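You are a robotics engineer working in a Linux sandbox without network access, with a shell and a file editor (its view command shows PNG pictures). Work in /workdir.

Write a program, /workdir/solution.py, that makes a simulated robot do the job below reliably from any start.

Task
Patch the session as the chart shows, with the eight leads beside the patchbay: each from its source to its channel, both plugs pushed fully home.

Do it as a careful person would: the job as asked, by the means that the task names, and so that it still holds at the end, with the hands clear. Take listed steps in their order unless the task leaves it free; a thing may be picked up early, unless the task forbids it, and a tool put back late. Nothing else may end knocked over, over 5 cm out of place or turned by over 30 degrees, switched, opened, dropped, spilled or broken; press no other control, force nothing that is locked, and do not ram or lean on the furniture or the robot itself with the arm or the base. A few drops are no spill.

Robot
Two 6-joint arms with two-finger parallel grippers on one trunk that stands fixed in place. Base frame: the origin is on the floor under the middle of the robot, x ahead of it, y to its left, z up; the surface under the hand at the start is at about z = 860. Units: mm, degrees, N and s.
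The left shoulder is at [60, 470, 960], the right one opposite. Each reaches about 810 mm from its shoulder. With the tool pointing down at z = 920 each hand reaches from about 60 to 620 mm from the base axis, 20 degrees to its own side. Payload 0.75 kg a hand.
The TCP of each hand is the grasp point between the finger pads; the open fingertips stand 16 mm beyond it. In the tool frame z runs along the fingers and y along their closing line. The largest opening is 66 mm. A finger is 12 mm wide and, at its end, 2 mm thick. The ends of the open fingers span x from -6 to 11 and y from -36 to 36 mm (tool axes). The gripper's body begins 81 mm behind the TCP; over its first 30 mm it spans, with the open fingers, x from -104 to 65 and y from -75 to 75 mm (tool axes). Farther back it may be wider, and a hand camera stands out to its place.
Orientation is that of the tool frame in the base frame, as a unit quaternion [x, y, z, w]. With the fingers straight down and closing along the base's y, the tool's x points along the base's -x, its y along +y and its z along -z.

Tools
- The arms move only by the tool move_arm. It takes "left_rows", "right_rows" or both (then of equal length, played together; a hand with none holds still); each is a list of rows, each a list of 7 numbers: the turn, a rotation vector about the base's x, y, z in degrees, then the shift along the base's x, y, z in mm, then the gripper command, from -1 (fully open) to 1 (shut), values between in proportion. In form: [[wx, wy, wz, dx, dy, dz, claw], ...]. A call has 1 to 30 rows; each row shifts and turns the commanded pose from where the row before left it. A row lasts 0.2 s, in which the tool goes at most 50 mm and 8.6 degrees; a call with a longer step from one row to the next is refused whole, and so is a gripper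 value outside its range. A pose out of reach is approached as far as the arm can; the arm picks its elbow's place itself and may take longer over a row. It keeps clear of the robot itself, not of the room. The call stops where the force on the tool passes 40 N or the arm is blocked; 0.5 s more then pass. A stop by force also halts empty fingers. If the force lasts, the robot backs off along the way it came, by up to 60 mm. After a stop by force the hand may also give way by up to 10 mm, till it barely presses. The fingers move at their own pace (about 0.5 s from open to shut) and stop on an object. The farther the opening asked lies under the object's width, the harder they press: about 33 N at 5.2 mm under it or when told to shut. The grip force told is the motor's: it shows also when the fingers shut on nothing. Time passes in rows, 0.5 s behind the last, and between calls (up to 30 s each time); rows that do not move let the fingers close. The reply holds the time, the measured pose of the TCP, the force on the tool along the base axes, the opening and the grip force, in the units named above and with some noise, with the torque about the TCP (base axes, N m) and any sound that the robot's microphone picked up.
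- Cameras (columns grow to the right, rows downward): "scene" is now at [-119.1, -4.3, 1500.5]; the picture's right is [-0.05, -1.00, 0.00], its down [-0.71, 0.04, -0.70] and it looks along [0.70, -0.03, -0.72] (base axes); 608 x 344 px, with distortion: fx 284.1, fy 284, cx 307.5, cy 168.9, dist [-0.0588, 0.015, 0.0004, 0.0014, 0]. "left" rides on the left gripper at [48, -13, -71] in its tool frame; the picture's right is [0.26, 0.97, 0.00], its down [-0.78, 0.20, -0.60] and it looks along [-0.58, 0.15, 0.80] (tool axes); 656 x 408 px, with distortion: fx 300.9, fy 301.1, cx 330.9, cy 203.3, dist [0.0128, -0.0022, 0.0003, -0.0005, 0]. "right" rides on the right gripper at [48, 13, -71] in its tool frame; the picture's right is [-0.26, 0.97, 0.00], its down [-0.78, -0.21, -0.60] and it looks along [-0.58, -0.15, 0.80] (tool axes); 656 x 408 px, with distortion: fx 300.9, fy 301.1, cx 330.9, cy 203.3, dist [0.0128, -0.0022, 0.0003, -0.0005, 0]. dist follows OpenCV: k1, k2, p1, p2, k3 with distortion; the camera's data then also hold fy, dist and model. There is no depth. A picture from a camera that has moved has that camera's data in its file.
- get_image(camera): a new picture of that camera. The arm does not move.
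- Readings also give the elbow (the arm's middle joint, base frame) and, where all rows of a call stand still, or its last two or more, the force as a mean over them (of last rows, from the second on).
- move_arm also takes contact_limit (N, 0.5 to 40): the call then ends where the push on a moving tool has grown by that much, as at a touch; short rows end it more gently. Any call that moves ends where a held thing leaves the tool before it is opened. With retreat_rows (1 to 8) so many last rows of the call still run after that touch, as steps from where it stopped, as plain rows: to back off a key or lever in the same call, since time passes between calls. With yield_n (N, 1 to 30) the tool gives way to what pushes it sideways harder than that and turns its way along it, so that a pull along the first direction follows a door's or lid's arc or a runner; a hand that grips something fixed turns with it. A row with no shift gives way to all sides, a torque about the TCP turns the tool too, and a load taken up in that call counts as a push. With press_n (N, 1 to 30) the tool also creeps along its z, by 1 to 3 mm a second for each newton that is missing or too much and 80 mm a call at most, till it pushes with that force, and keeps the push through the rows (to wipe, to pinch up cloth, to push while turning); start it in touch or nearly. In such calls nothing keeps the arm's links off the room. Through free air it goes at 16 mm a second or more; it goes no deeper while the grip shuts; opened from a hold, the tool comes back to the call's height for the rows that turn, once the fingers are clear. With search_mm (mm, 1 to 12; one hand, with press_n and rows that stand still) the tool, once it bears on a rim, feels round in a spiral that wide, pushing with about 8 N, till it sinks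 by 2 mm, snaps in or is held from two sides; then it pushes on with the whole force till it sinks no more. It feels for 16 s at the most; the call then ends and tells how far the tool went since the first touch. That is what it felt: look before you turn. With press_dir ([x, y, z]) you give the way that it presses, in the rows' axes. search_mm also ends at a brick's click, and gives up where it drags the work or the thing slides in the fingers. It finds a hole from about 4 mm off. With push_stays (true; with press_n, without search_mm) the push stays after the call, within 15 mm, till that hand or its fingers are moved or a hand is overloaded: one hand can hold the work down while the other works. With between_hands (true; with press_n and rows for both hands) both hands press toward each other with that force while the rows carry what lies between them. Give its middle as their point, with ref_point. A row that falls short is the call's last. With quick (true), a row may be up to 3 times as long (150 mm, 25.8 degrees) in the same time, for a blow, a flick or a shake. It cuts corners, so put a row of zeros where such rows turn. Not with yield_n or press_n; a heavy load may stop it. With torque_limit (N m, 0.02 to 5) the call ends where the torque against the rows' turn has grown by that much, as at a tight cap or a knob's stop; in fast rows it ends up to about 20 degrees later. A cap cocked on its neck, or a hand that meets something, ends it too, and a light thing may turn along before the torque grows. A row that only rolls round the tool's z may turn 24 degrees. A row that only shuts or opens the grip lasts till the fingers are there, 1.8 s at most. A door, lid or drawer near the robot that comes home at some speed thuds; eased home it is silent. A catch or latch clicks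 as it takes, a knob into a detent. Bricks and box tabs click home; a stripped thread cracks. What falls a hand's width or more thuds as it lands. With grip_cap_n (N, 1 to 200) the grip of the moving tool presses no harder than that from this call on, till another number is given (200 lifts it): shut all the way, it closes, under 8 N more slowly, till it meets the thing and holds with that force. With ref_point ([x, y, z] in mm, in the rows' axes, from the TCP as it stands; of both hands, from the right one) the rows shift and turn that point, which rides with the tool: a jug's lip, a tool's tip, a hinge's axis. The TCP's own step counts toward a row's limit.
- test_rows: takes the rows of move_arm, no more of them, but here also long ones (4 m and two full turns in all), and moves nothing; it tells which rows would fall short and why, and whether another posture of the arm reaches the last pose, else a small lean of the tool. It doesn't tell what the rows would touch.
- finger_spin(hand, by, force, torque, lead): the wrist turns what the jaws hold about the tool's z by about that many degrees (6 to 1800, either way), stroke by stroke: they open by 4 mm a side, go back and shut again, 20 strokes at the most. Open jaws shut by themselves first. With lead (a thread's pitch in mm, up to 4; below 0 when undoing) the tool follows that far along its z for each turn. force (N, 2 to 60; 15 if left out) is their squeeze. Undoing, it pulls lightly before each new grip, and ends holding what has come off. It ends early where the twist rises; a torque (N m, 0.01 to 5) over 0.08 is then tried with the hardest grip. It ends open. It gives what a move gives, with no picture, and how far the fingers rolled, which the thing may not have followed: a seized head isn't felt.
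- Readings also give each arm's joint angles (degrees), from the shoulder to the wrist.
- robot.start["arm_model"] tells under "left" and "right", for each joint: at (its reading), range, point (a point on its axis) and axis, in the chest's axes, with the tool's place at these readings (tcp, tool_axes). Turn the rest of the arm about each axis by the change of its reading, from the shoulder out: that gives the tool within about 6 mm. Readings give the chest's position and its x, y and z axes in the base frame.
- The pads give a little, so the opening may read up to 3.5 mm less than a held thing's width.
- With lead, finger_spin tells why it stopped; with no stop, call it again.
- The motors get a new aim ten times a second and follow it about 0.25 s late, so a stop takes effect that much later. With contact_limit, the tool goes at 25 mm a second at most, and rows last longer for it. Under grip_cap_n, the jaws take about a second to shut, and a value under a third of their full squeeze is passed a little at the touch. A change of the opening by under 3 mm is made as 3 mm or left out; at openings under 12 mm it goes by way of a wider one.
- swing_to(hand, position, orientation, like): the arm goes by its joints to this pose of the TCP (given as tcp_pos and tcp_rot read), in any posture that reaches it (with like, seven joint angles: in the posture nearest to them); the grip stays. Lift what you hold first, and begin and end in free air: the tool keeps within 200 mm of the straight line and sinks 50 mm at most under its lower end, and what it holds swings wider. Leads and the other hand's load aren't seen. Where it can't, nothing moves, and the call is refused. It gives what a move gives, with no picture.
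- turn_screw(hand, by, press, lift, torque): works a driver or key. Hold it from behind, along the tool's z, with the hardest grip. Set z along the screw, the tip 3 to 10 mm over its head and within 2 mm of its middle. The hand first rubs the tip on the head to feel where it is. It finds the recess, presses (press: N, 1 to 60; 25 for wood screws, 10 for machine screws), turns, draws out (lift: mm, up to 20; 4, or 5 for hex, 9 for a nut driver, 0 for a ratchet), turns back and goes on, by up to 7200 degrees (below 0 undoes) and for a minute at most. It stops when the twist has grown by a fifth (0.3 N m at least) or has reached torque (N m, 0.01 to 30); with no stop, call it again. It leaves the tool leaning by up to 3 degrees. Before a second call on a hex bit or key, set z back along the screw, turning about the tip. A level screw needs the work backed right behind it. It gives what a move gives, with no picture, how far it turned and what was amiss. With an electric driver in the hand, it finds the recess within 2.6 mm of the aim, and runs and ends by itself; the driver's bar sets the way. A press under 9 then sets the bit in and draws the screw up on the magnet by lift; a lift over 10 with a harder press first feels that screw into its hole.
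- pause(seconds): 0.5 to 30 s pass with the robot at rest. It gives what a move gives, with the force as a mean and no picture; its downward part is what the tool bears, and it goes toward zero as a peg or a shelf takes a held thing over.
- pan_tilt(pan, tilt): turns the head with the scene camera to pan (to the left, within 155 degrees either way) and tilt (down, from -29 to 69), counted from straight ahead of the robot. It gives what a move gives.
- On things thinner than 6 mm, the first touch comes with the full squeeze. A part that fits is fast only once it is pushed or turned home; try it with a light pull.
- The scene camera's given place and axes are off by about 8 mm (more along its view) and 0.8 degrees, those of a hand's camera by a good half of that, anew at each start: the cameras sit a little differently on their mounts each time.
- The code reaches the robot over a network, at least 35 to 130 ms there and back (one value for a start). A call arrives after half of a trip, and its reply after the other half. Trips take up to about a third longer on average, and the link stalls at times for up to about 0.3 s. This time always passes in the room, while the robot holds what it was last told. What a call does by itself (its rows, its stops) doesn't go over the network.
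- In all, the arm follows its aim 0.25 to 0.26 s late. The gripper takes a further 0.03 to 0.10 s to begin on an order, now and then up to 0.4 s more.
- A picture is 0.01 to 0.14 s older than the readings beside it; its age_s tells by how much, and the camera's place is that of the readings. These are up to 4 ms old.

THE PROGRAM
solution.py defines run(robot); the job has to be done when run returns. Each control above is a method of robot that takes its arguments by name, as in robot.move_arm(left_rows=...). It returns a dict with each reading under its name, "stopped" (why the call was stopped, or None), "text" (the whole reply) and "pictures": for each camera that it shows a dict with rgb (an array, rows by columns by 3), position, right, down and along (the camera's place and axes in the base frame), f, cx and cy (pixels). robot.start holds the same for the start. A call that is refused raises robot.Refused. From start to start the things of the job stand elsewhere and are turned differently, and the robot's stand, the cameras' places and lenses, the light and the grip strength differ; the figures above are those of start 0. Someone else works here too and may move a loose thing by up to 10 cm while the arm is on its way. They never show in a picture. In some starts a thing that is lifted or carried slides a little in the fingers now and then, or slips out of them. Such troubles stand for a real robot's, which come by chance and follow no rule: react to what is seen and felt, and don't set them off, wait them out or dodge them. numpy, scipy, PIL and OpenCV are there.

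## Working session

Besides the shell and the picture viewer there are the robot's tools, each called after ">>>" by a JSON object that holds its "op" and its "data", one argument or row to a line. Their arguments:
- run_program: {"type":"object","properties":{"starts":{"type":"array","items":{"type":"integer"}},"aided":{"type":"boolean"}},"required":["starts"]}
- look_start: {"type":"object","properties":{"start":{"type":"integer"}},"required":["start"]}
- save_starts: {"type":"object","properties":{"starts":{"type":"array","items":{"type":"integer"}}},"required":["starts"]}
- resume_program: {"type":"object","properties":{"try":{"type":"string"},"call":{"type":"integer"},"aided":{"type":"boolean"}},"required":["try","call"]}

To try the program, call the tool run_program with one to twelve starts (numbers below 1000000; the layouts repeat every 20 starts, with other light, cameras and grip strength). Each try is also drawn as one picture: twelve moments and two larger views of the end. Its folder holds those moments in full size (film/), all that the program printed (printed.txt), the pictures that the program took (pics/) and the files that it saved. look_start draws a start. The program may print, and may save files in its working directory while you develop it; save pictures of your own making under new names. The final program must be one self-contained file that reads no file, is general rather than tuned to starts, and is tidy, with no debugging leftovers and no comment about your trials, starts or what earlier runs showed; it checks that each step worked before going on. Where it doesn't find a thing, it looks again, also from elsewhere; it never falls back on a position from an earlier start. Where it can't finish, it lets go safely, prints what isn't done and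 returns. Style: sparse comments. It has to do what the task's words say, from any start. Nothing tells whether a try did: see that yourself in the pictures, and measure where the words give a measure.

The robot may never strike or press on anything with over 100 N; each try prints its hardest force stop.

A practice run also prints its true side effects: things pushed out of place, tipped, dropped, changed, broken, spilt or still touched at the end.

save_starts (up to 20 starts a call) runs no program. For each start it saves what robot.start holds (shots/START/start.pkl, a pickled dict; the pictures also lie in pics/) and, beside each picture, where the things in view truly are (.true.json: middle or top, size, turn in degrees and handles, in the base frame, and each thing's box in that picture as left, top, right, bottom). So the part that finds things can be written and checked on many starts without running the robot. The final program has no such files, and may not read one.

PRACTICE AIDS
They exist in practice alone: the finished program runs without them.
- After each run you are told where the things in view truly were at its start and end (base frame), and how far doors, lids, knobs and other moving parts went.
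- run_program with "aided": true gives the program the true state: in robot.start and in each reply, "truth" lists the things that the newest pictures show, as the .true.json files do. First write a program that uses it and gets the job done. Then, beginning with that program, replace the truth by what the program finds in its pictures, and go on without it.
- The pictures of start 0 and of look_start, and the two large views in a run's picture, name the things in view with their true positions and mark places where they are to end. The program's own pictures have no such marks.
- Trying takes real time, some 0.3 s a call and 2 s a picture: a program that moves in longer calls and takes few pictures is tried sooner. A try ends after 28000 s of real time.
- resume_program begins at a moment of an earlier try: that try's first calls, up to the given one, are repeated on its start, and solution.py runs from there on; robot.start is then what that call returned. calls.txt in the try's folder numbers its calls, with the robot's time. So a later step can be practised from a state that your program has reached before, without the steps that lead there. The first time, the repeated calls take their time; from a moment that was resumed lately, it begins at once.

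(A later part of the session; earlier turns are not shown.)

```bash
cd /workdir && sed -n 330,760p src/p6_job.py
```

```text
        hand.ease(*hand.over_panel(*before[0]), *before)
        hand.go(*poses, pace=10, grip_cap_n=10)
        hand.held = gripped(goal + 7, held.middle)
        hand.go(*after[:-1], touching=True, pace=25, grip_cap_n=200)
        hand.ease(after[-1])
        self.inspect(hand, colour, 4, 12)
        return True

    def stance(self, hand, key, held, anchor=None, swings=np.arange(-60, 61, 10)):
        """The bearing from which the hand holds a plug upright in a jack, clear of the plugs around it, or None."""
        target, sweeps = jack(*key), 0 * swings
        bearings = hand.inward(target) + swings
        if hand.held and hand.anchor is not None:
            coils, sweeps = hand.winding_to(target, swings)
        else:
            anchor = np.array([15, hand.side * 230, 0]) if anchor is None else anchor
            coils = wrap(wound(anchor, target, upright(hand.inward(target))) - swings)
        rooms = np.array([self.clearance(*poised(held, bearing, target - UP * HOME_DEPTH), 24, key) for bearing in bearings])
        costs = 0.05 * np.abs(swings - self.liked()) + np.clip(10 - rooms, 0, None)
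        costs += 0.07 * np.clip(np.abs(coils) - 125, 0, None) + 0.01 * np.abs(sweeps)
        for bearing in bearings[np.argsort(costs)]:
            if all(hand.joints_for(*poised(held, bearing, target + UP * z)) is not None for z in (25, -36)):
                return bearing
        return None

    def dangle(self, hand, colour, bearing, farther=0):
        """Lifts a lead clear of the desk by its held plug, then lets the other plug down beside the patchbay."""
        others = [hand.side * plug.middle[1] - 30 for other in CHART if other != colour for plug in self.loose[other]]
        out = np.clip(min([y for y in others if y > 0], default=np.inf), 245, 285) + farther
        top, (place, axes) = np.array([0.6 * self.liked(), hand.side * out, DANGLE_HEIGHT]), hand.pose()
        lifted = top - axes @ tip_of(hand.held)
        poses = [(np.r_[place[:2], lifted[2]], axes)] * bool(floor_at(place) == 0) + [(lifted, axes)]
        poses += [poised(hand.held, bearing, tip) for tip in (top, top - [0, hand.side * 25, 60])]
        self.sides[colour], self.loose[colour] = top[1], []
        self.disturb(colour, more=[top - [0, hand.side * 50, 0]])
        hand.ease(*[hand.within_reach(*pose) for pose in poses])

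    def detour(self, hand, target, bearing):
        """Points on the way to a jack that keep the cord from winding round the hand."""
        if hand.anchor is None:
            return []
        first, sweep = heading(hand.pose()[0] - hand.anchor), hand.winding_to(target, bearing - hand.inward(target))[1]
        note("log", "wound", hand.wound, *hand.winding_to(target, bearing - hand.inward(target)), "swing", bearing - hand.inward(target))  #DEV
        shares = np.linspace(0, 1, int(abs(sweep) / 75) + 2)[1:-1] if abs(sweep) > 130 else []
        return [hand.anchor + about_z(first + sweep * share) @ EX * 58 for share in shares]

    def carry(self, hand, colour, target, bearing):
        """Takes the held plug to just over a jack, no higher than the plugs on the way ask."""
        if hand.anchor is None:
            self.dangle(hand, colour, bearing)
        here, way = hand.tip(), self.detour(hand, target, bearing)
        crowded = any(outside_rod(jack(*key), here * [1, 1, 0], target * [1, 1, 0] + 1e-3, 55) < 0 for key in self.seated)
        high = bool(crowded and np.linalg.norm((here - target)[:2]) > 15 or way and self.seated)
        place, axes = hand.pose()
        height = hand.headroom(target) if high else 25
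        poses = [(place + UP * (height - 10 - here[2]), axes)] * bool(here[2] < height - 15)
        tips = [np.r_[point[:2], 75] for point in way] + [target + UP * height] * high + [target + UP * 24]
        poses += [poised(hand.held, bearing, tip) for tip in tips]
        hand.ease(*[hand.within_reach(*pose) for pose in poses])

    def insert(self, hand, colour, key, bearing, regripped=False):
        """Sets the held plug into a jack. In its goal it is pushed home at once, unless the cord may have been drawn round it."""
        target, is_goal = jack(*key), key in goals_of(colour)

        def at(z, aside=0):
            return poised(hand.held, bearing, target + aside + UP * z)

        self.carry(hand, colour, target, bearing)
        views = [self.inspect(hand, colour, 3, 6)]
        if not hand.marks:
            self.take_bearings(hand, at(65)[0], bearing)
            hand.go(at(24))
            views = []
        note("log", "   now wound", hand.wound)  #DEV
        if not ANGLES[0] < hand_angle(hand.held) < ANGLES[1] + 5:
            raise Trouble("the plug sits askew in the fingers")
        if is_goal and self.stalls[key]:
            self.clear_jack(hand, key, at)
            views = []
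        self.enter(hand, colour, key, at, views)
        self.seated[key], self.proud[key] = colour, max(HOME_DEPTH + hand.tip()[2], 5)
        if is_goal and not (regripped or self.stalls[key] or abs(hand.wound) > 115):
            self.bear_down(hand, key, *at(-HOME_DEPTH))
            if 4 < self.proud[key] < 7:
                self.draw_out(hand, key)
                raise Trouble("something lies under the plug")
        else:
            hand.go(hand.pose(), touching=True)
        self.let_go(hand)

    def leeway(self, hand, at, step):
        """As much of a step aside from a jack as there is room for."""
        for share in (1, 0.8, 0.6, 0.4):
            part = step * share * min(1, 21 / max(abs(step[1]), 1))
            if self.clearance(*at(1, part), 12) > 4 and all(hand.joints_for(*at(z, part)) is not None for z in (1, 9)):
                return part
        return 0 * step

    def clear_jack(self, hand, key, at):
        """Lifts the plug out of any loop, brings it down beside the jack and pushes the cords away all round with its tip."""
        count, height = self.stalls[key], hand.headroom(jack(*key))
        beside = self.leeway(hand, at, EX * np.sign(jack(*key)[0]) * (22 if count % 2 else -22))
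        hand.ease(*[hand.within_reach(*pose) for pose in (at(height), at(height, beside), at(24, beside), at(9, beside))])
        self.look(hand)
        rays = [self.leeway(hand, at, about_z(60 * k + 30 * count) @ EX * 27) for k in range(6)]
        note("log", "   star", beside, np.array(rays)[:, :2].ravel())  #DEV
        hand.go(at(1.5, beside), *[at(1.5, step) for ray in rays for step in (0, ray, ray)], at(9, rays[-1]), pace=14)

    def enter(self, hand, colour, key, at, views):
        """Feeds the plug into the jack by sight, short of the catch. Cords beside its goal are swept off first."""
        target, sweeps, before = jack(*key), [24, 32] * (key in goals_of(colour)), np.zeros(3)
        hand.go(at(9), pace=10)
        for count in range(12):
            views.append(self.look(hand))
            held = held_plug(views[-1].within(*hand.pose()), colour, hand.held, 2, 4)
            note("log", "   refit", tip_of(held) - tip_of(hand.held), held.quality, hand.marks)  #DEV
            if held.quality > 0.33 and np.linalg.norm(tip_of(held) - tip_of(hand.held)) > 1.8:
                hand.held = held
            off = hand.tip() - target
            note("tip", hand, colour, key)  #DEV
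            if off[2] < -4 and np.linalg.norm(off[:2]) < 4:
                return hand.go(at(-PARKED_DEPTH), pace=5, push=7, touching=True)
            self.mind_tether(hand, target, off, before)
            cord = self.cord_in_the_way(views, target, colour) if sweeps else None
            near = np.linalg.norm(off[:2]) < 1.6 + 0.1 * count + 1.2 * (off[2] < -2 < before[2])
            views, before, sweeps = [], off, sweeps if cord else []
            if cord:
                start, end = (self.leeway(hand, at, cord[0] * far) for far in (min(cord[1] - 10, -4), sweeps.pop(0)))
                hand.go(at(7, start), at(1, start), at(1, end), at(9, end), at(9), pace=8)
            elif off[2] > 6 or not near:
                hand.go(at(3.5), pace=10, touching=off[2] < 1)
            else:
                hand.go(at(-9), pace=7)
        raise Trouble("the plug doesn't enter")

    def mind_tether(self, hand, target, off, before):
        """Gives in where the plug is held back the same way twice running, and bars the jacks that are as far."""
        if min(np.linalg.norm(off[:2]), np.linalg.norm(before[:2])) > 4.5 and unit(off[:2]) @ unit(before[:2]) > 0.7:
            back, (place, axes) = unit(off * [1, 1, 0]), hand.pose()
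            hand.barred |= {key for key in JACKS if (jack(*key) - target) @ back < 20}
            hand.go(hand.within_reach(place + back * 20 + UP * 15, axes), touching=True)
            raise Trouble("the plug is held back")

    def cord_in_the_way(self, views, target, colour):
        """The way from a jack to a cord that would get under the plug's collar, and its distance, or None."""
        cords = [cord_beside(view, target, {colour, *self.seated.values()}) for view in views]
        note("log", "   cords", [(round(cord[0], 2), round(heading(cord[1])), float(cord[2])) for cord in cords])  #DEV
        cords = [cord for cord in cords if cord[0] > (0.3 if self.setbacks else 0.45)]
        return max(cords, key=lambda cord: cord[0])[1:] if cords else None

    def let_go(self, hand):
        hand.held = None
        hand.grip(24)
        hand.withdraw()

    def expected(self, key):
        return Plug(jack(*key) + UP * (COLLAR + self.proud[key]), -UP, 0.0)

    def gauge(self, view, key, tolerance=2.2, sure=0.25):
        """The plug in a jack as a view shows it, or else as it was left. Notes how far it stands proud."""
        plug = standing_plug(view, self.seated[key], jack(*key))
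        note("standing", view, self.seated[key], key, plug)  #DEV
        height = plug.middle[2] - SEATED_HEIGHT
        if plug.quality < sure:
            return self.expected(key)
        self.proud[key] = 0 if key in self.caught and height < tolerance else max(height, DOUBTED)
        return plug

    def take_bearings(self, hand, place, bearing):
        """Sets the hand's readings right by a steep view of the panel."""
        pose = hand.within_reach(place, upright(bearing, 10))
        if hand.held:
            hand.ease(pose)
        else:
            hand.go(*hand.over_cords(*pose), pose, gap=OPEN, pace=48)
        hand.look()
        if hand.marks < 8:
            hand.look(anew=True)

    def hover(self, hand, key):
        """Brings the open fingers over a standing plug. Returns the plug and the tool's axes for it."""
        held = gripped(GRIP_ANGLE, PAD)
        bearing = self.stance(hand, key, held, self.anchor(self.seated[key], key))
        if bearing is None:
            self.reach[key] = self.reach[key] - {hand.side} or {-hand.side}
            raise Trouble("a jack is out of reach")
        place, axes = poised(held, bearing, jack(*key) - UP * PARKED_DEPTH)
        near = hand.within_reach(place - axes[:, 2] * 50, axes)
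        if np.linalg.norm(hand.pose()[0] - near[0]) > 55 or hand.marks < 8 or self.setbacks:
            self.take_bearings(hand, jack(*key) * EY - upright(bearing, 10) @ [-10, 0, 140], bearing)
        hand.go(near, gap=28, pace=48)
        return self.gauge(self.look(hand), key), axes

    def close_at(self, hand, key, plug, place, axes):
        hand.go((place - axes[:, 2] * 22, axes), (place - axes[:, 2] * 12, axes), gap=28, pace=14)
        hand.settle(place, axes)
        hand.grip(0)
        if hand.gap < 4 and not plug.quality:
            self.caught.discard(key)
            self.disturb(self.seated.pop(key), more=[plug.middle])
            raise Trouble("a plug has left its jack")

    def pull(self, hand, key):
        """Takes a plug out of the jack in which it stands."""
        plug, axes = self.hover(hand, key)
        self.close_at(hand, key, plug, plug.middle - axes @ PAD, axes)
        hand.hold(plug, self.anchor(self.seated[key], key), self.setbacks < 3)
        self.draw_out(hand, key)

    def draw_out(self, hand, key):
        """Draws the held plug straight up out of its jack. One that holds so fast as to lift the patchbay is home."""
        (place, axes), heard = hand.pose(), hand.heard
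        hand.go((place + UP * 9, axes), pace=4, push=-11 if self.proud[key] < 8 else -3, touching=True)
        hand.go((place + UP * 20, axes), pace=6, push=-3, touching=True)
        if hand.force[2] < -16:
            hand.go((place, axes), pace=5, push=22 * (key in self.caught), touching=True)
            hand.go(hand.pose(), touching=True)
            if key in self.caught:
                self.proud[key] = 0
                self.fast.add(key)
            self.let_go(hand)
            raise Trouble("a plug doesn't come out")
        hand.heard = heard
        self.caught.discard(key)
        del self.seated[key]
        hand.ease(hand.within_reach(place + UP * 44, axes), touching=True)

    def press(self, colour):
        """Pushes a standing plug home: the fingers shut on its boot and bear on its body. One that won't go is taken out."""
        key, hand = min(((key, self.hands[side]) for key in self.standing(colour) if self.proud[key] for side in self.reach[key]),
                        key=lambda pair: np.linalg.norm(pair[1].pose()[0] - jack(*pair[0])))
        plug, axes = self.hover(self.use(hand), key)
        if not self.proud[key]:
            return hand.withdraw()
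        self.close_at(hand, key, plug, plug.middle - axes @ BEYOND + UP * 4, axes)
        if hand.gap < 1:
            raise Trouble("the fingers missed the plug")
        note("log", "closed at", hand.pose()[0] + hand.pose()[1] @ BEYOND - plug.middle, "gap", hand.gap)  #DEV
        self.bear_down(hand, key, jack(*key) + UP * COLLAR - axes @ BEYOND, axes, shove=True)
        self.let_go(hand)
        if self.proud[key]:
            self.pull(hand, key)
            raise Trouble("the plug doesn't go home")

    def bear_down(self, hand, key, home, axes, shove=False):
        """Rocks a plug down, harder each time, till it snaps home or stalls. Where it jams, the aim moves against the side load."""
        snaps, push, aside, rock = hand.heard.count("snap"), 16, np.zeros(3), 1.5
        for _ in range(8):
            aim, before = home + aside + UP * max(hand.pose()[0][2] - home[2] - 10, -3), self.proud[key]
            try:
                hand.go(*[(aim + rock * step, axes) for step in (EX, EY, -EX, -EY, 0)], pace=10, push=push, touching=True)
                felt, whole = hand.force[2], np.linalg.norm(hand.force)
            except Trouble:
                felt = whole = 43
            view, off, snapped = hand.look(), hand.pose()[0] - home, hand.heard.count("snap") > snaps
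            if snapped:
                self.caught.add(key)
            self.proud[key] = 0 if key in self.caught else max(off[2] + 2, 2)
            self.gauge(view, key, 1.2 if push > 24 and not snapped else 2.2, 0.3 if snapped else 0.2)
            note("log", "   pushed", off, round(push), round(felt), snapped, self.proud[key], aside[:2])  #DEV
            firm = felt > 30 or felt > 24 and whole > 34
            if snapped or off[2] < -9 or push > 40 or firm and self.proud[key] < (1 if shove else 7):
                break
            if self.proud[key] > max(before - 2, 7) and push != 16:
                aside, rock = np.clip(aside - 1.2 * off * [1, 1, 0], -5, 5), min(rock + 1, 4)
            push = 50 if firm and self.proud[key] < 7 else min(push + np.clip(min(33 - felt, 36 - whole), -10, 7), 37)
        if firm and self.proud[key] < 0.8:
            self.caught.add(key)
            self.proud[key] = 0
        self.stalls[key] += self.proud[key] > 0
        hand.go(hand.pose(), touching=True)

    def tow(self, colour):
        """Takes the lead's standing plug out again, so that the loose one can be laid in the open."""
        key = self.standing(colour)[0]
        self.pull(self.use(min((self.hands[side] for side in self.reach[key]), key=lambda hand: -hand.side * self.sides[colour])), key)

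    def place(self, hand, colour):
        """Sets the held plug into the next jack of the lead's route."""
        goal = GRIP_ANGLE - 8
        while way := route(colour, hand.side, self.seated, self.reach, hand.barred)[1]:
            note("log", "route", way)  #DEV
            key, angle = way[len(self.standing(colour))][0], hand_angle(hand.held)
            if ANGLES[0] < angle < ANGLES[1]:
                bearing = self.stance(hand, key, hand.held, hand.anchor)
                if bearing is not None:
                    return self.insert(hand, colour, key, bearing)
                hand.barred.add(key)
            elif ANGLES[1] <= angle < 118 and goal > 5 and self.straighten(hand, colour, key, goal):
                goal -= 6
            else:
                break
        self.lay_down(hand, colour)
        raise Trouble("the plug has to be gripped anew")

    def shift(self, colour):
        """Takes a plug that stands in a spare jack on to its goal."""
        standing, goals, moves = self.standing(colour), goals_of(colour), []
        for key, (goal, other_goal) in product(standing, (goals, goals[::-1])):
            if key not in goals and goal not in self.seated and self.reach[key] & self.reach[goal]:
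                other = next((other for other in standing if other != key), other_goal)
                cost = winding([(key, goal), (other, other_goal)]) + 3 * max(np.linalg.norm(jack(*goal) - jack(*other)) - SPAN, 0)
                moves.append((cost + 300 * (not self.reach[other] & self.reach[other_goal]), key, goal))
        if not moves:
            raise Trouble("a goal is taken or out of reach")
        _, key, goal = min(moves)
        hand = self.use(min((self.hands[side] for side in self.reach[key] & self.reach[goal]),
                            key=lambda hand: np.linalg.norm(hand.shoulder() - jack(*goal))))
        self.pull(hand, key)
        bearing = self.stance(hand, goal, hand.held, hand.anchor)
        if bearing is None:
            self.reach[goal] = self.reach[goal] - {hand.side} or {-hand.side}
            raise Trouble("a jack is out of reach")
        self.insert(hand, colour, goal, bearing, regripped=True)

    def advance(self, colour):
        """Moves one plug of the lead a stage on."""
        standing = self.standing(colour)
        for hand in self.hands.values():
            if hand.held:
                return self.place(hand, colour)
        if len(standing) == 2:
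            return self.press(colour) if set(standing) == set(goals_of(colour)) else self.shift(colour)
        plugs = self.find(colour)
        for plug in plugs:
            hand = self.nearest_hand(plug.middle)
            if route(colour, hand.side, self.seated, self.reach)[1] is None:
                return self.tow(colour) if set(standing) & set(goals_of(colour)) else self.shift(colour)
            grasp = self.grasp(hand, plug)
            if grasp:
                return self.pick(self.use(hand), colour, plug, grasp)
        if self.setbacks < 7 and any(self.rake(self.nearest_hand(plug.middle), plug) for plug in plugs if not hangs(plug.middle)):
            self.setbacks += 1
            return self.disturb(colour)
        if not standing or standing[0] in self.fast or standing[0] in self.caught and not self.setbacks:
            self.disturb(colour)
            raise Trouble("no plug of the lead can be gripped")
        self.tow(colour)

    def recover(self, colour, snagged):
        """Gets the hands clear after a step that failed. Where the patchbay may have moved, it has to be found anew."""
        for hand in self.hands.values():
            with suppress(Trouble):
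                if hand.held and not hand.holds():
                    hand.held = None
                    self.disturb(colour, more=[hand.pose()[0]])
                if hand.gap < 20:
                    hand.grip(0 if hand.held else 26, grip_cap_n=200)
                if not snagged:
                    hand.rise(90)
        if snagged or self.bay_has_moved():
            self.empty_hands(colour)
            self.bay = None

    def empty_hands(self, colour):
        for hand in self.hands.values():
            if hand.held:
                with suppress(Trouble):
                    self.lay_down(hand, colour)
            if hand.gap < 20:
                hand.held = None
                hand.grip(26, grip_cap_n=200)

    def patch(self, colour):
        self.setbacks = 0
        for _ in range(24):
            if self.done(colour) or self.setbacks > 9:
                break
            try:
                if self.bay is None:
                    self.set_out()
                self.advance(colour)
            except Trouble as trouble:
                note("log", "TROUBLE", trouble)  #DEV
                self.setbacks += 1
                self.recover(colour, isinstance(trouble, Snag))
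            note("point", colour, self.proud and {key[0][0] + str(key[1]): self.seated[key][:2] + str(round(self.proud[key])) for key in self.seated})  #DEV
        self.empty_hands(colour)

    def review(self):
        """Looks the patchbay over. If a plug was heard to come out, those that can't be seen are put down for another push."""
        unsure = {key for key in self.seated if not self.proud[key]}
        for y in (114, 38, -38, -114):
            place = np.array([-95, y, 105])
            hand = self.use(self.nearest_hand(place))
            pose = hand.within_reach(place, upright(180, 10))
            hand.go(*hand.over_cords(*pose), pose, gap=OPEN, pace=48)
            view = hand.look()
            unsure -= {key for key in unsure if abs(jack(*key)[1] - y) < 100 and self.gauge(view, key, 2.6, 0.3).quality}
        note("log", "unsure", unsure)  #DEV
        for hand in self.hands.values():
            if "pop" in hand.heard:
                self.proud.update(dict.fromkeys(unsure, DOUBTED))
            hand.heard = ""

    def work(self):
        self.set_out()
        order = working_order(self.sides, self.reach)
        note("log", "order", order, {side: "".join(key[0][0] + str(key[1]) for key in JACKS if side in self.reach[key]) for side in (1, -1)})  #DEV
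        note("point", "start")  #DEV
        self.patch_all(order)

    def patch_all(self, order):
        for lap in range(3):
            for colour in order:
                if not self.done(colour):
                    if self.bay_has_moved():
                        self.bay = None
                    self.patch(colour)
            with suppress(Trouble):
                self.review()
            if all(map(self.done, order)):
                break


def run(robot):
    job = Job(robot)
    try:
        job.work()
    except Trouble as trouble:
        print("Stopped:", trouble)
    for hand in job.hands.values():
        with suppress(Trouble):
            job.rest(hand)
    left = [colour for colour in CHART if not job.done(colour)]
    print("Not patched: " + ", ".join(left) if left else "All eight leads are patched.")
```

```bash
cd /workdir && cat src/p1_bay.py src/p3_see.py; cat d_tail.py dev.py
```

```text
# The patchbay, in its own frame: origin amid the jacks on the panel, x to the back, y to the left.
PITCH, ROW, BAY_HALF, BAY_HEIGHT = 38.0, 30.0, np.array([70.0, 175.0]), 50.0
LABEL_ROWS, LABEL_HALF, NUT_TOP = ((45.85, 63.15), (-64.55, -44.75)), 18.0, 0.3
EX, EY = np.array([1.0, 0.0, 0.0]), np.array([0.0, 1.0, 0.0])


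def jack(row, number):
    return np.array([ROW if row == "source" else -ROW, (4.5 - number) * PITCH, NUT_TOP])


def panel_drawing(points, soft):
    """Brightness of the panel at these points, with edges blurred over `soft` mm."""
    x, y = points[..., 0], points[..., 1]

    def inside(depth):
        return np.clip(0.5 + depth / soft, 0, 1)

    across = (y + 4 * PITCH) % PITCH - PITCH / 2
    in_row = inside(4 * PITCH - np.abs(y))
    label = sum(inside(x - low) * inside(high - x) for low, high in LABEL_ROWS) * inside(LABEL_HALF - np.abs(across))
    along = np.abs(x) - ROW
    hexagon = np.maximum(np.abs(across), 0.5 * np.abs(across) + 0.866 * np.abs(along))
    nut = inside(7.0 - hexagon) * inside(np.hypot(along, across) - 3.8)
    return ((label + 0.6 * nut) * in_row).astype(np.float32)


def panel_marks():
    """Points of the panel that can be matched, each with the half size of its patch."""
    marks = [(jack(row, n), 9.5, 9.5) for row in ("source", "channel") for n in range(1, 9)]
    for low, high in LABEL_ROWS:
        for k in range(-4, 5):
            marks += [(np.array([x, k * PITCH, 0.0]), 4.0, 5.0) for x in (low, high)]
    return marks


def contrast_of(image, drawing):
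    return cv2.matchTemplate(image, drawing - drawing.mean(), cv2.TM_CCORR) / (drawing.var() * drawing.size)


def find_bay(view, middle=(380.0, 0.0, 910.0), yaws=range(-20, 21, 2), reach=(231, 375)):
    """Origin and heading of the patchbay in a distant view, with the quality of the match. Both rows of labels have to show."""
    step, best = 3.0, (None, 0.0, -1.0)
    drawing = panel_drawing(grid([0, 0, 0], EX, EY, 69, 165, step), 6.0)
    for yaw in yaws:
        axes = about_z(yaw)
        points = grid(middle, axes[:, 0], axes[:, 1], 69 + reach[0], 165 + reach[1], step)
        image = view.sample(view.rgb.min(2).astype(np.float32), points)
        contrast = np.minimum(contrast_of(image[:-24], drawing[:-24]), contrast_of(image[24:], drawing[24:]))
        score = cv2.matchTemplate(image, drawing, cv2.TM_CCOEFF_NORMED) * np.clip(contrast / 70, 0, 1)
        place, quality = peak(score)
        if quality > best[2]:
            offset = (place - (np.array(score.shape) - 1) / 2) * step
            best = (middle + axes[:, :2] @ offset, float(yaw), quality)
    return best


def match_marks(view, grey, reach, step):
    """Correlation map of each mark that the view shows, over shifts of up to `reach` mm."""
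    maps = []
    for point, half_x, half_y in panel_marks():
        sight = point - view.place
        distance = np.linalg.norm(sight)
        corners = point + np.array([[a * half_x, b * half_y, 0] for a in (-1, 1) for b in (-1, 1)])
        if not view.shows(view.project(corners)).all() or -sight[2] < 0.25 * distance:
            continue
        soft = max(2 * step, 2.0 * distance / view.lens[0, 0])
        patch = panel_drawing(grid(point, EX, EY, half_x, half_y, step), soft)
        cells = (np.array(patch.shape) - 1) // 2 + round(reach / step)
        image = view.sample(grey, grid(point, EX, EY, cells[0] * step, cells[1] * step, step))
        maps.append((point, cv2.matchTemplate(image, patch, cv2.TM_CCOEFF_NORMED) * np.clip(contrast_of(image, patch) / 25, 0, 1)))
    return maps


def nudged(view, nudge):
    return view.at(view.place + nudge[:3], turn(nudge[3:]) @ view.axes)


def register(view, doubt, nudge, reach):
    """Fits the nudge that puts the panel's marks on a view. Returns it, its covariance, marks found and missed."""
    grey, weight = view.rgb.astype(np.float32).mean(2), np.linalg.cholesky(np.linalg.inv(doubt)).T
    maps = match_marks(nudged(view, nudge), grey, reach, 1.0)
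    if len(maps) < 3:
        return None
    votes = sum(cv2.dilate(np.clip(score, 0, 1) ** 3, np.ones((3, 3))) for _, score in maps)
    nudge = nudge - np.r_[peak(cv2.GaussianBlur(votes, (0, 0), 1.5))[0] - round(reach), 0, 0, 0, 0]
    for span, step in ((min(reach, 7.0), 0.5), (3.0, 0.5), (1.5, 0.25)):
        moved, points, pixels = nudged(view, nudge), [], []
        maps = match_marks(moved, grey, span, step)
        for point, score in maps:
            place, quality = peak(score)
            offset = place * step - span
            if quality > 0.68 and np.abs(offset).max() < span - step:
                points.append(point)
                pixels.append(moved.project(point + np.r_[offset, 0]))
        if len(points) < 3:
            return None

        def errors(x):
            miss = (nudged(view, x).project(points) - pixels) / 0.8
            size = np.linalg.norm(miss, axis=1, keepdims=True) + 1e-9
            return np.r_[(miss * np.sqrt(4 * np.log1p(size ** 2 / 4)) / size).ravel(), weight @ x]

        fit = least_squares(errors, nudge, x_scale=np.sqrt(np.diag(doubt)), max_nfev=30)
        nudge = fit.x
    found = int((np.linalg.norm(nudged(view, nudge).project(points) - pixels, axis=1) < 2.0).sum())
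    if found < 3 or np.sum((weight @ nudge) ** 2) > 16 + 2 * found:
        return None
    return nudge, np.linalg.inv(fit.jac.T @ fit.jac), found, len(maps) - found


def register_anew(view, doubt):
    """Like register, where the view may be off by more than one jack."""
    def best(fits):
        return max(filter(None, fits), key=lambda fit: fit[2] - 0.5 * fit[3], default=None)

    fit = None
    for nudge in [np.zeros(6), *np.random.default_rng(0).multivariate_normal(np.zeros(6), 1.5 * doubt, 80)]:
        fit = best([fit, register(view, doubt, nudge, 16.0)])
        if fit and fit[2] >= 25:
            break
    if fit is None or fit[2] < 18:
        return None
    return best(register(view, doubt, fit[0] + np.r_[EY * PITCH * k, 0, 0, 0], 7.0) for k in (0, -1, 1))


def mount_shift(views, gap):
    """How far the camera truly sits from its given place, from views of the open fingers in the tool's frame."""
    view, pixels = views[0], []
    image = np.log(np.max([v.rgb.max(2) for v in views], 0).astype(np.float32) + 20)
    corners = np.array([[11.0, -gap / 2, 16.0], [11.0, gap / 2, 16.0]])
    cells = np.stack(np.meshgrid(np.arange(-18, 19), np.arange(-18, 19)), -1)
    for corner, side in zip(corners, (-1, 1)):
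        at, *rays = view.project(corner + np.array([[0, 0, 0], [-11, 0, 0], [19, side * 16, -61]]))
        wedge = np.ones(cells.shape[:2], np.float32)
        for edge, other in (rays, rays[::-1]):
            normal = unit([at[1] - edge[1], edge[0] - at[0]])
            wedge *= np.clip(0.5 + cells @ normal * np.sign(normal @ (other - at)) / 2, 0, 1)
        u, v = np.round(at).astype(int)
        place, match = peak(cv2.matchTemplate(image[v - 78:v + 79, u - 78:u + 79], -wedge, cv2.TM_CCOEFF_NORMED))
        if match < 0.75:
            return None
        pixels.append(np.array([u, v]) + place[::-1] - 60)
    fit = least_squares(lambda shift: (view.project(corners - shift) - pixels).ravel(), np.zeros(3))
    return fit.x if np.linalg.norm(fit.fun) < 6 and np.linalg.norm(fit.x) < 25 else None


def white_of(view):
    """The colour cast of a camera, from the brightest of the nearly grey pixels."""
    grey = np.abs(view.chroma).max(2) < 0.35
    light = view.logs.mean(2)
    return np.median(view.chroma[grey & (light >= np.percentile(light[grey], 90))], 0)


# Log ratios red/green and blue/green of each lead's colour, less those of white.
TINTS = {"red": (1.0, -0.12), "orange": (0.59, -0.88), "yellow": (0.16, -1.15), "green": (-0.62, -0.47),
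         "blue": (-0.35, 0.58), "purple": (0.41, 0.7), "pink": (0.52, 0.16), "white": (0.0, 0.0)}
# A plug, measured from the middle of its coloured body toward its tip.
TIP, COLLAR, BODY, BOOT = 50.0, 20.3, 14.0, -24.0
SHAFT_RADIUS, RADIUS, BOOT_RADII = 3.0, 7.0, (4.3, 2.8)
Plug = namedtuple("Plug", "middle axis quality", defaults=[1.0])


def tip_of(plug):
    return plug.middle + plug.axis * TIP


def likeness(view, colour):
    """How much each pixel looks like this lead, from 0 to 1."""
    tint = np.float32(TINTS[colour])
    if colour == "white":
        return np.exp(-(view.chroma ** 2).sum(2) / 0.06) * np.clip((view.logs.mean(2) - 4.0) / 0.7, 0, 1)
    strength = np.clip(view.chroma @ tint / (tint @ tint), 0.85, 1.2 if colour == "pink" else 1.8)
    miss = ((view.chroma - strength[..., None] * tint) ** 2).sum(2)
    return np.exp(-miss / (0.075 * strength ** 2)) * np.clip((view.logs.max(2) - 3.0) / 0.5, 0, 1)


def edge_field(view, blur):
    """Per pixel, a vector of twice the angle of the gradient; its length is 1 on the crest of a clear edge."""
    image = cv2.GaussianBlur(np.dstack([view.logs.mean(2), view.chroma]), (0, 0), blur)
    dx, dy = (cv2.Scharr(image, -1, *order, scale=(blur + 0.8) / 13) for order in ((1, 0), (0, 1)))
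    field = np.dstack([(dx * dx - dy * dy).sum(2), (2 * dx * dy).sum(2)])
    crest = cv2.dilate(np.linalg.norm(field, axis=2), np.ones((2 * round(blur) + 3,) * 2))
    return field / (crest + 0.15 ** 2)[..., None]


def plug_outline(from_behind, held):
    """Spots on a plug's edges (along it, across the sight, toward the eye), the way they run, and their weights."""
    def sides(weight, count, first, last):
        return [((along, k * radius, 0), (last[0] - first[0], k * (last[1] - first[1]), 0), weight / count / 2)
                for along, radius in np.linspace(first, last, count) for k in (-1, 1)]

    def arc(weight, along, radius, angles, near=1):
        return [((along, k * radius * np.sin(a), near * radius * np.cos(a)), (0, k * np.cos(a), -near * np.sin(a)),
                 weight / len(angles) / 2) for a in angles for k in (-1, 1)]

    near = 1 if from_behind else -1
    edges = sides(2.0, 7, (COLLAR + 7, SHAFT_RADIUS), (TIP - 3, SHAFT_RADIUS))
    edges += sides(0.6, 2, (BODY + 2, RADIUS), (COLLAR - 1.5, RADIUS))
    edges += sides(0.8 if held else 2.5, 6, (3 - BODY, RADIUS), (BODY - 2, RADIUS))
    edges += sides(0.8, 3, (BOOT + 1, BOOT_RADII[1] + 0.15), (BOOT + 6, BOOT_RADII[1] + 0.9))
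    edges += arc(0.8, TIP + 0.2, 0.8, (0.3,), near) + arc(0.8, COLLAR, RADIUS, (0.65, 0.95), near)
    edges += arc(1.5, BODY, RADIUS, (0.15, 0.5, 0.85)) + arc(0.8, -BODY, RADIUS, (0.75, 1.05), -near)
    edges += arc(1.0, -BODY, BOOT_RADII[0] if from_behind else RADIUS, (0.1, 0.35))
    edges += arc(0.5, BOOT, BOOT_RADII[1], (0.3,))
    spots, ways, weights = (np.float32(part) for part in zip(*edges))
    return np.vstack([spots, spots + 0.5 * unit(ways)]).astype(np.float32), weights / weights.sum()


class PlugMatcher:
    """Scores poses of a plug of one colour against a view. A pose is the middle followed by the axis."""

    def __init__(self, view, colour, held=False):
        self.view, self.colour, self.held = view, colour, held
        self.like, self.light = likeness(view, colour), view.logs.max(2)
        self.fields = {blur: edge_field(view, blur) for blur in (2.0, 0.7)}
        self.outlines = np.array([plug_outline(behind, held)[0] for behind in (False, True)])
        self.weights = plug_outline(True, held)[1]

    def pixels(self, poses, spots):
        sight, axis = poses[:, :3] - self.view.place, unit(poses[:, 3:])
        side, camera = unit(np.cross(axis, sight)), self.view.axes @ self.view.lens.T
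        frames = np.stack([axis, side, np.cross(axis, side)], 1) @ camera
        rays = np.float32(spots) @ np.float32(frames) + np.float32(sight @ camera)[:, None]
        return rays[..., :2] / np.maximum(rays[..., 2:], 1)

    def mean(self, image, poses, alongs, acrosses, radius):
        spots = [(s, a, np.sqrt(max(radius ** 2 - a * a, 0))) for s in alongs for a in acrosses]
        return cv2.remap(image, self.pixels(poses, spots), None, cv2.INTER_LINEAR).mean(1)

    def areas(self, poses):
        """How well the coloured body and the black boot fit, up to 1."""
        length = np.linspace(-11, 11, 5)
        body = self.mean(self.like, poses, length, (-4.5, 0, 4.5), RADIUS)
        around = self.mean(self.like, poses, length, (-9.5, 9.5), 0) + 0.4 * self.mean(self.like, poses, (-20,), (0,), 3.3)
        if self.colour != "white":
            around += 0.4 * self.mean(self.like, poses, (17.5, 30), (-2, 2), 5)
        darker = (self.mean(self.light, poses, (-8, 8, 17), (-3, 3), RADIUS)
                  - self.mean(self.light, poses, (-19, -22), (0,), 3.3))
        return body * (0.6 + 0.4 * np.clip(darker / 0.7, -1, 1)) - 0.5 * around

    def edges(self, poses, blur=0.7):
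        """How well the edges fit, up to 1."""
        behind = np.sum((poses[:, :3] - self.view.place) * poses[:, 3:], 1) > 0
        spots, ahead = np.split(self.pixels(poses, self.outlines[behind.astype(int)]), 2, 1)
        u, v = np.moveaxis(ahead - spots, 2, 0)
        field = cv2.remap(self.fields[blur], np.ascontiguousarray(spots), None, cv2.INTER_LINEAR)
        return (field[..., 0] * (v * v - u * u) - field[..., 1] * 2 * u * v) / (u * u + v * v + 1e-6) @ self.weights

    def fit(self, poses, cost):
        """The best plug found by differential evolution from these poses on; `cost` rates a pose's unlikeliness."""
        random = np.random.default_rng(0)
        scores = self.areas(poses) - cost(poses)
        poses = poses[np.argsort(-scores)[:200]]
        for blur, rounds in ((2.0, 14), (0.7, 22)):
            def rate(poses):
                return self.edges(poses, blur) + 0.5 * self.areas(poses) - cost(poses)

            scores = rate(poses)
            for _ in range(rounds):
                best = poses[np.argsort(-scores)[random.integers(0, 25, len(poses))]]
                first, second = poses[random.integers(0, len(poses), (2, len(poses)))]
                step = random.uniform(0.1, 0.7, (len(poses), 1))
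                trials = poses + random.uniform(0, 1.2, step.shape) * (best - poses) + step * (first - second)
                trials += random.normal(0, blur, poses.shape) * [0.08, 0.08, 0.08, 0.003, 0.003, 0.003]
                trials[:, 3:] = unit(trials[:, 3:])
                rated = rate(trials)
                poses, scores = np.where((rated > scores)[:, None], trials, poses), np.maximum(rated, scores)
        best = poses[[np.argmax(scores)]]
        shaft = 0 if self.colour == "white" else self.mean(self.like, best, (28, 34, 40, 46), (-1, 1), SHAFT_RADIUS)
        quality = self.edges(best) * np.clip(self.areas(best) / 0.4, 0, 1) * np.clip(1.2 - shaft, 0, 1)
        return Plug(best[0, :3], best[0, 3:], float(quality[0]))


def floor_at(points):
    return np.where(np.all(np.abs(np.asarray(points)[..., :2]) <= BAY_HALF, -1), 0.0, -BAY_HEIGHT)


def hangs(point):
    """Whether a plug's middle is below the desk's top, so over its front edge."""
    return point[2] < 3 - BAY_HEIGHT


def height_over_floor(poses):
    """How far the lowest point of each plug is above the desk or the panel."""
    level = np.sqrt(np.clip(1 - poses[:, 5] ** 2, 0, 1))
    points = [(poses[:, :3] + along * poses[:, 3:], radius) for along, radius in
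              ((TIP - 1, SHAFT_RADIUS), (COLLAR, RADIUS), (-BODY, RADIUS))]
    return np.min([point[:, 2] - radius * level - floor_at(point) for point, radius in points], 0)


def settled(plug, ray):
    """The plug slid along the line of sight onto the desk or the panel, if it is that close to lying there."""
    axis = unit(plug.axis * [1, 1, 0]) if abs(plug.axis[2]) < 0.08 else plug.axis
    height = height_over_floor(np.r_[plug.middle, axis][None])[0]
    if not -10 < height < 3 or ray[2] > -0.4:
        return plug
    return Plug(plug.middle - ray * height / ray[2], axis, plug.quality)


def loose_plugs(view, colour, around, within):
    """The plugs of a colour that a view shows within some distance of a point, best first."""
    def cost(poses):
        if hangs(around):
            return 0.05 * (1 + poses[:, 5])
        height = height_over_floor(poses)
        return 0.02 * np.clip(-2 - height, 0, 50) + 0.006 * np.clip(np.abs(height), 0, 12) + 0.3 * np.clip(poses[:, 5] - 0.05, 0, 0.4)

    matcher, random, plugs = PlugMatcher(view, colour), np.random.default_rng(0), []
    solid = cv2.GaussianBlur(cv2.erode(matcher.like, np.ones((7, 7))), (0, 0), 4)
    spots = np.argwhere((solid == cv2.dilate(solid, np.ones((15, 15)))) & (solid > 0.1))
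    for row, column in sorted(spots, key=lambda spot: -solid[tuple(spot)])[:30]:
        ray = view.ray((column, row))
        points = view.place + np.arange(55, 500, 2.0)[:, None] * ray
        if hangs(around):
            possible = (points[:, 0] < -70) & (points[:, 2] < -35) & (points[:, 2] > -240)
        else:
            possible = np.logical_and.accumulate(points[:, 2] > floor_at(points) + 1) & (points[:, 2] < 90)
        points = points[possible & (np.linalg.norm((points - around)[:, :2], axis=1) < within)]
        if not len(points) or any(np.linalg.norm(np.cross(plug.middle - view.place, ray)) < 13 for plug in plugs):
            continue
        shares = random.random(3000) ** (1 if hangs(around) else 3)
        middles = points[-1 - (len(points) * shares).astype(int)] + random.normal(0, 3, (3000, 3))
        axes = unit(random.normal(0, 1, (3000, 3)) * [1, 1, 0.5] - 2 * UP * hangs(around))
        poses = np.c_[middles, axes]
        if np.max(matcher.areas(poses) - cost(poses)) > 0.3:
            plug = matcher.fit(poses, cost)
            on_chart = plug.middle[0] > 150 and abs(plug.middle[1]) < 250
            if plug.quality > 0.25 and not on_chart and all(np.linalg.norm(plug.middle - other.middle) > 10 for other in plugs):
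                plugs.append(plug if hangs(around) else settled(plug, ray))
    return sorted(plugs, key=lambda plug: -plug.quality)


def standing_plug(view, colour, socket):
    """The plug that stands in a jack, at any depth."""
    def cost(poses):
        foot = poses[:, :3] + poses[:, 3:] * poses[:, 2:3] - socket
        return (0.02 * (np.sum(foot[:, :2] ** 2, 1) / 1.0 ** 2 + np.sum(poses[:, 3:5] ** 2, 1) / 0.05 ** 2)
                + 0.1 * np.clip(COLLAR - 2 - poses[:, 2], 0, None))

    random = np.random.default_rng(0)
    axes = unit(random.normal(0, 0.04, (1500, 3)) - UP)
    middles = socket - axes * random.uniform(COLLAR - 2, TIP, (1500, 1)) + random.normal(0, 1, (1500, 3))
    return PlugMatcher(view, colour).fit(np.c_[middles, axes], cost)


def hand_angle(plug):
    return float(np.degrees(np.arctan2(plug.axis[0], plug.axis[2])))


def held_plug(view, colour, expected, slide, swing):
    """The plug between the fingers, from a view in the tool's frame. It is expected within `slide` mm and `swing` degrees."""
    def cost(poses):
        moved = np.linalg.norm(poses[:, :3] - expected.middle, axis=1) / slide
        turned = np.degrees(np.linalg.norm(poses[:, 3:] - expected.axis, axis=1)) / swing
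        return 0.02 * ((poses[:, 1] / 0.7) ** 2 + (poses[:, 4] / 0.03) ** 2) + 0.04 * np.log1p(moved ** 2 + turned ** 2)

    random = np.random.default_rng(0)
    angles = np.radians(hand_angle(expected) + random.normal(0, 2 * swing + 5, 4000))
    middles = expected.middle * [1, 0, 1] + random.normal(0, 1, (4000, 3)) * [slide + 3, 0.4, slide + 3]
    return PlugMatcher(view, colour, held=True).fit(np.c_[middles, np.sin(angles), 0 * angles, np.cos(angles)], cost)


def cord_beside(view, socket, colours):
    """A cord that lies on the panel close to a jack: how clearly it shows, the way to it and its distance.

    One that hangs in the air looks too wide to count."""
    best = (0.0, EX, 0.0)
    for colour in colours:
        like = likeness(view, colour)
        for way in (about_z(angle) @ EX for angle in range(0, 180, 10)):
            points = grid(socket + UP * 2, way, np.cross(UP, way), 15, 12, 0.5)
            radius, along = np.linalg.norm((points - socket)[..., :2], axis=2), np.abs(np.arange(-24, 25)) / 2
            counts = view.shows(view.project(points)) & (radius > 9 if colour == "white" else along <= 6)
            across = (view.sample(like, points) * counts).sum(1) / np.maximum(counts.sum(1), 10)
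            flanks = np.maximum(np.maximum(across[:-16], across[16:]), across[1:-15] + across[15:-1] - 0.5)
            ridge = np.convolve(across, np.ones(5) / 5, "same")[8:-8] - flanks
            offset = (np.argmax(ridge) - 22) / 2
            if ridge.max() > best[0]:
                best = (float(ridge.max()), way * (1 if offset >= 0 else -1), abs(offset))
    return best
import os, pickle, time, traceback
np.set_printoptions(precision=1, suppress=True, linewidth=220)
class Dev:
    troubles=0; most=99; until=1e9; log=None; calls=[]; n=0; robot=None; recs=[]; last=None; truth=None; job=None; clock=0; t0=time.time()
def dlog(*a):
    if Dev.log is None: Dev.log=open('log.txt','w'); os.makedirs('im',exist_ok=True)
    print(f'[{Dev.n} {Dev.clock:.0f}]',*[round(float(x),2) if isinstance(x,float) else x for x in a],file=Dev.log,flush=True)
class Spy:
    def __init__(s,robot): s._r=robot; s.start=robot.start; s.Refused=robot.Refused
    def __getattr__(s,k):
        f=getattr(s._r,k)
        def call(**kw):
            r=f(**kw); Dev.n+=1; Dev.clock=r.get('clock',Dev.clock)
            if Dev.clock>Dev.until: raise RuntimeError('out of time')
            Dev.calls.append((Dev.n,k,kw,{a:b for a,b in r.items() if a not in('pictures','text')}))
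            if k=='get_image':
                c=kw['camera']; p=r['pictures'][c]; Dev.last=f'im/{Dev.n:04d}_{c[0]}.png'
                cv2.imwrite(Dev.last,p['rgb'][...,::-1]); T=r.get('truth'); Dev.truth=T['things'] if isinstance(T,dict) else T
            elif k=='move_arm':
                h='left' if 'left_rows' in kw else 'right'
                dlog('mv',h[0],len(kw[h+'_rows']),{a:b for a,b in kw.items() if 'rows' not in a and a!='press_dir'} or '',np.array(r[h+'_tcp_pos']),'F',np.array(r[h+'_contact_force']),'gap',r[h+'_finger_gap'],r[h+'_grip_force'],r['stopped'] or '',r.get('heard') or '',r.get(f'the {h} tool went since the first touch') or '')
            return r
        return call
def rec(kind,view,**kw):
    Dev.recs.append(dict(kind=kind,file=Dev.last,pic={k:v for k,v in view.picture.items() if k!='rgb'},place=view.place,axes=view.axes,white=Dev.job.hands[1 if Dev.last[-5]=='l' else -1].white,truth=Dev.truth,**kw))
def note(kind,*a):
    if kind=='log':
        dlog(*a)
        if a[0]=='TROUBLE':
            Dev.troubles+=1
            if Dev.troubles>=Dev.most: raise RuntimeError('enough troubles')
    elif kind=='path':
        h,path=a
        if Dev.job:
            c=[Dev.job.clearance(*h.pose(q),h.gap) if h.pose(q)[0][0]>-100 else 99 for q in path]
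            if min(c)<3: dlog('   tight',np.array(c).round())
    elif kind=='look':
        h,prior,view,reach,fit=a
        if fit: dlog('   look',h.name[0],h.pose()[0],'marks',fit[2:],'reach',reach,'moved',view.place-prior.place)
        rec('look',view,pose=h.pose(),hand=h.name,prior=(prior.place,prior.axes),seated=dict(Dev.job.seated))
    elif kind=='plugs':
        view,c,P=a
        if P: dlog('   plugs',c,[(p.middle.round(),round(heading(p.axis)),round(np.degrees(np.arcsin(p.axis[2]))),round(float(p.quality),2)) for p in P])
    elif kind=='held':
        h,view,c,p=a; place,axes=h.pose()
        dlog('   held',p.middle,'angle',hand_angle(p),'side',float(np.degrees(p.axis[1])),'q',float(p.quality),'tip',place+axes@(p.middle+p.axis*TIP),[((h.frame()[1].T@(t['centre']-h.frame()[0])).round().astype(int).tolist(),t['tilt']) for t in Dev.truth or [] if t['name']==c+' patch plug'])
        rec('held',view,colour=c,pose=(place,axes),plug=tuple(p),hand=h.name)
    elif kind=='standing':
        view,c,key,p=a; o,F,_=Dev.job.hands[1 if Dev.last[-5]=='l' else -1].frame(); T=[t for t in Dev.truth or [] if t['name']==c+' patch plug']
        t=min(T,key=lambda t:np.linalg.norm(t['centre']-(o+F@jack(*key)))) if T else None
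        dlog('   standing',c,key,p.middle-jack(*key)-UP*COLLAR,np.degrees(p.axis[:2]),'q',float(p.quality),t and (t['centre'],t['tilt']))
        rec('standing',view,colour=c,key=key,plug=tuple(p))
    elif kind=='tip':
        h,c,key=a; p,A=h.pose(); H=h.held or gripped(GRIP_ANGLE,BEYOND); o,F,_=h.frame(); T=[t for t in Dev.truth or [] if t['name']==c+' patch plug']
        t=min(T,key=lambda t:np.linalg.norm(t['centre']-(o+F@p))) if T else None
        dlog('T',key,'tip',p+A@tip_of(H)-jack(*key),'lean',np.degrees((A@H.axis)[:2]),t and (t['centre'],t['tilt']))
    elif kind=='point':
        job=Dev.job; state=dict(job.__dict__,robot=None,hands={k:dict(h.__dict__,robot=None,chain=None,mount=(h.mount.place,h.mount.axes)) for k,h in job.hands.items()})
        def plain(x):
            if isinstance(x,Plug): return ('Plug',)+tuple(x)
            if isinstance(x,dict): return {k:plain(v) for k,v in x.items()}
            if isinstance(x,list): return [plain(v) for v in x]
            return x
        pickle.dump((Dev.n,plain(state)),open(f'ck_{Dev.n:04d}.pkl','wb')); dlog('== point',*a); pickle.dump(Dev.recs,open('recs.pkl','wb'))
def dev_job(robot,resume=None):
    spy=Spy(robot)
    if resume:
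        folder=resume.rsplit('/',1)[0]
        spy.start=pickle.load(open(f'/workdir/runs/{folder}/start.pkl','rb'))
    pickle.dump(dict(spy.start),open('start.pkl','wb'))
    job=Dev.job=Job(spy)
    if resume:
        def full(x):
            if isinstance(x,tuple) and x and isinstance(x[0],str) and x[0]=='Plug': return Plug(*x[1:])
            if isinstance(x,dict): return {k:full(v) for k,v in x.items()}
            if isinstance(x,list): return [full(v) for v in x]
            return x
        Dev.n,state=pickle.load(open(f'/workdir/runs/{resume}.pkl','rb')); state=full(state)
        for k,h in job.hands.items(): h.__dict__.update({a:b for a,b in state['hands'][k].items() if a not in('robot','chain','mount')})
        job.__dict__.update({a:b for a,b in state.items() if a not in('robot','hands')})
    return job
def dev_run(robot,f,resume=None):
    try: f(dev_job(robot,resume))
    except Exception: dlog(traceback.format_exc()); print(traceback.format_exc()[-600:])
    finally: pickle.dump(Dev.recs,open('recs.pkl','wb')); pickle.dump(Dev.calls,open('calls.pkl','wb')); dlog('real',time.time()-Dev.t0)
import glob, json, pickle, time, sys
exec(''.join(open(f).read() for f in sorted(glob.glob('/workdir/src/p*.py'))))
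def note(*a): pass
np.set_printoptions(precision=2, suppress=True, linewidth=200)
def load(png):
    j=json.load(open(png[:-4]+'.json')); j['rgb']=cv2.imread(png)[...,::-1].copy(); return j
def start(s): return pickle.load(open(f'/workdir/shots/{s}/start.pkl','rb'))
def logpics(run):
    out=[]
    for e in pickle.load(open(f'/workdir/runs/{run}/log.pkl','rb')):
        if 'img' in e:
            e['pic']['rgb']=cv2.imread(f'/workdir/runs/{run}/'+e['img'])[...,::-1].copy(); out.append(e)
    return out
def tile(ims,cols,path='v/a.png'):
    H=max(i.shape[0] for i in ims); W=max(i.shape[1] for i in ims)
    ims=[np.pad(i,((0,H-i.shape[0]),(0,W-i.shape[1]),(0,0))) for i in ims]
    while len(ims)%cols: ims.append(ims[0]*0)
    cv2.imwrite(path,np.vstack([np.hstack(ims[i:i+cols]) for i in range(0,len(ims),cols)])[...,::-1])
def dot(im,u,c=(0,255,0),r=2): cv2.circle(im,(int(round(u[0]*16)),int(round(u[1]*16))),int(r*16),c,1,cv2.LINE_AA,4)
def draw_plug(im,v,m,a,k=1,c=(0,255,0),off=(0,0)):
    spots=plug_outline((m-v.place)@a>0,False)[0]; M=PlugMatcher.__new__(PlugMatcher); M.view=v
    for u in M.pixels(np.r_[m,a][None],spots[:len(spots)//2])[0]: dot(im,(u-off+.5)*k-.5,c,0.6)
def crop_plug(v,p,text='',size=(130,170),k=2,gamma=.7):
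    u=np.round(v.project(p.middle+p.axis*12)); off=u-np.array(size)//2
    im=cv2.warpAffine(v.rgb,np.array([[k,0,(-off[0]+.5)*k-.5],[0,k,(-off[1]+.5)*k-.5]]),(int(size[0]*k),int(size[1]*k)),flags=cv2.INTER_CUBIC)
    im=(255*(im/255.)**gamma).astype(np.uint8); draw_plug(im,v,p.middle,p.axis,k,off=off); cv2.putText(im,text,(2,13),0,.45,(255,255,255),1); return im
def recs(run):
    R=pickle.load(open(f'/workdir/runs/{run}/recs.pkl','rb'))
    for r in R:
        def view(r=r):
            return View(dict(r['pic'],rgb=cv2.imread(f'/workdir/runs/{run}/'+r['file'])[...,::-1].copy()),r.get('white',(.09,-.1))).at(r['place'],r['axes'])
        r['view']=view
    return R
```

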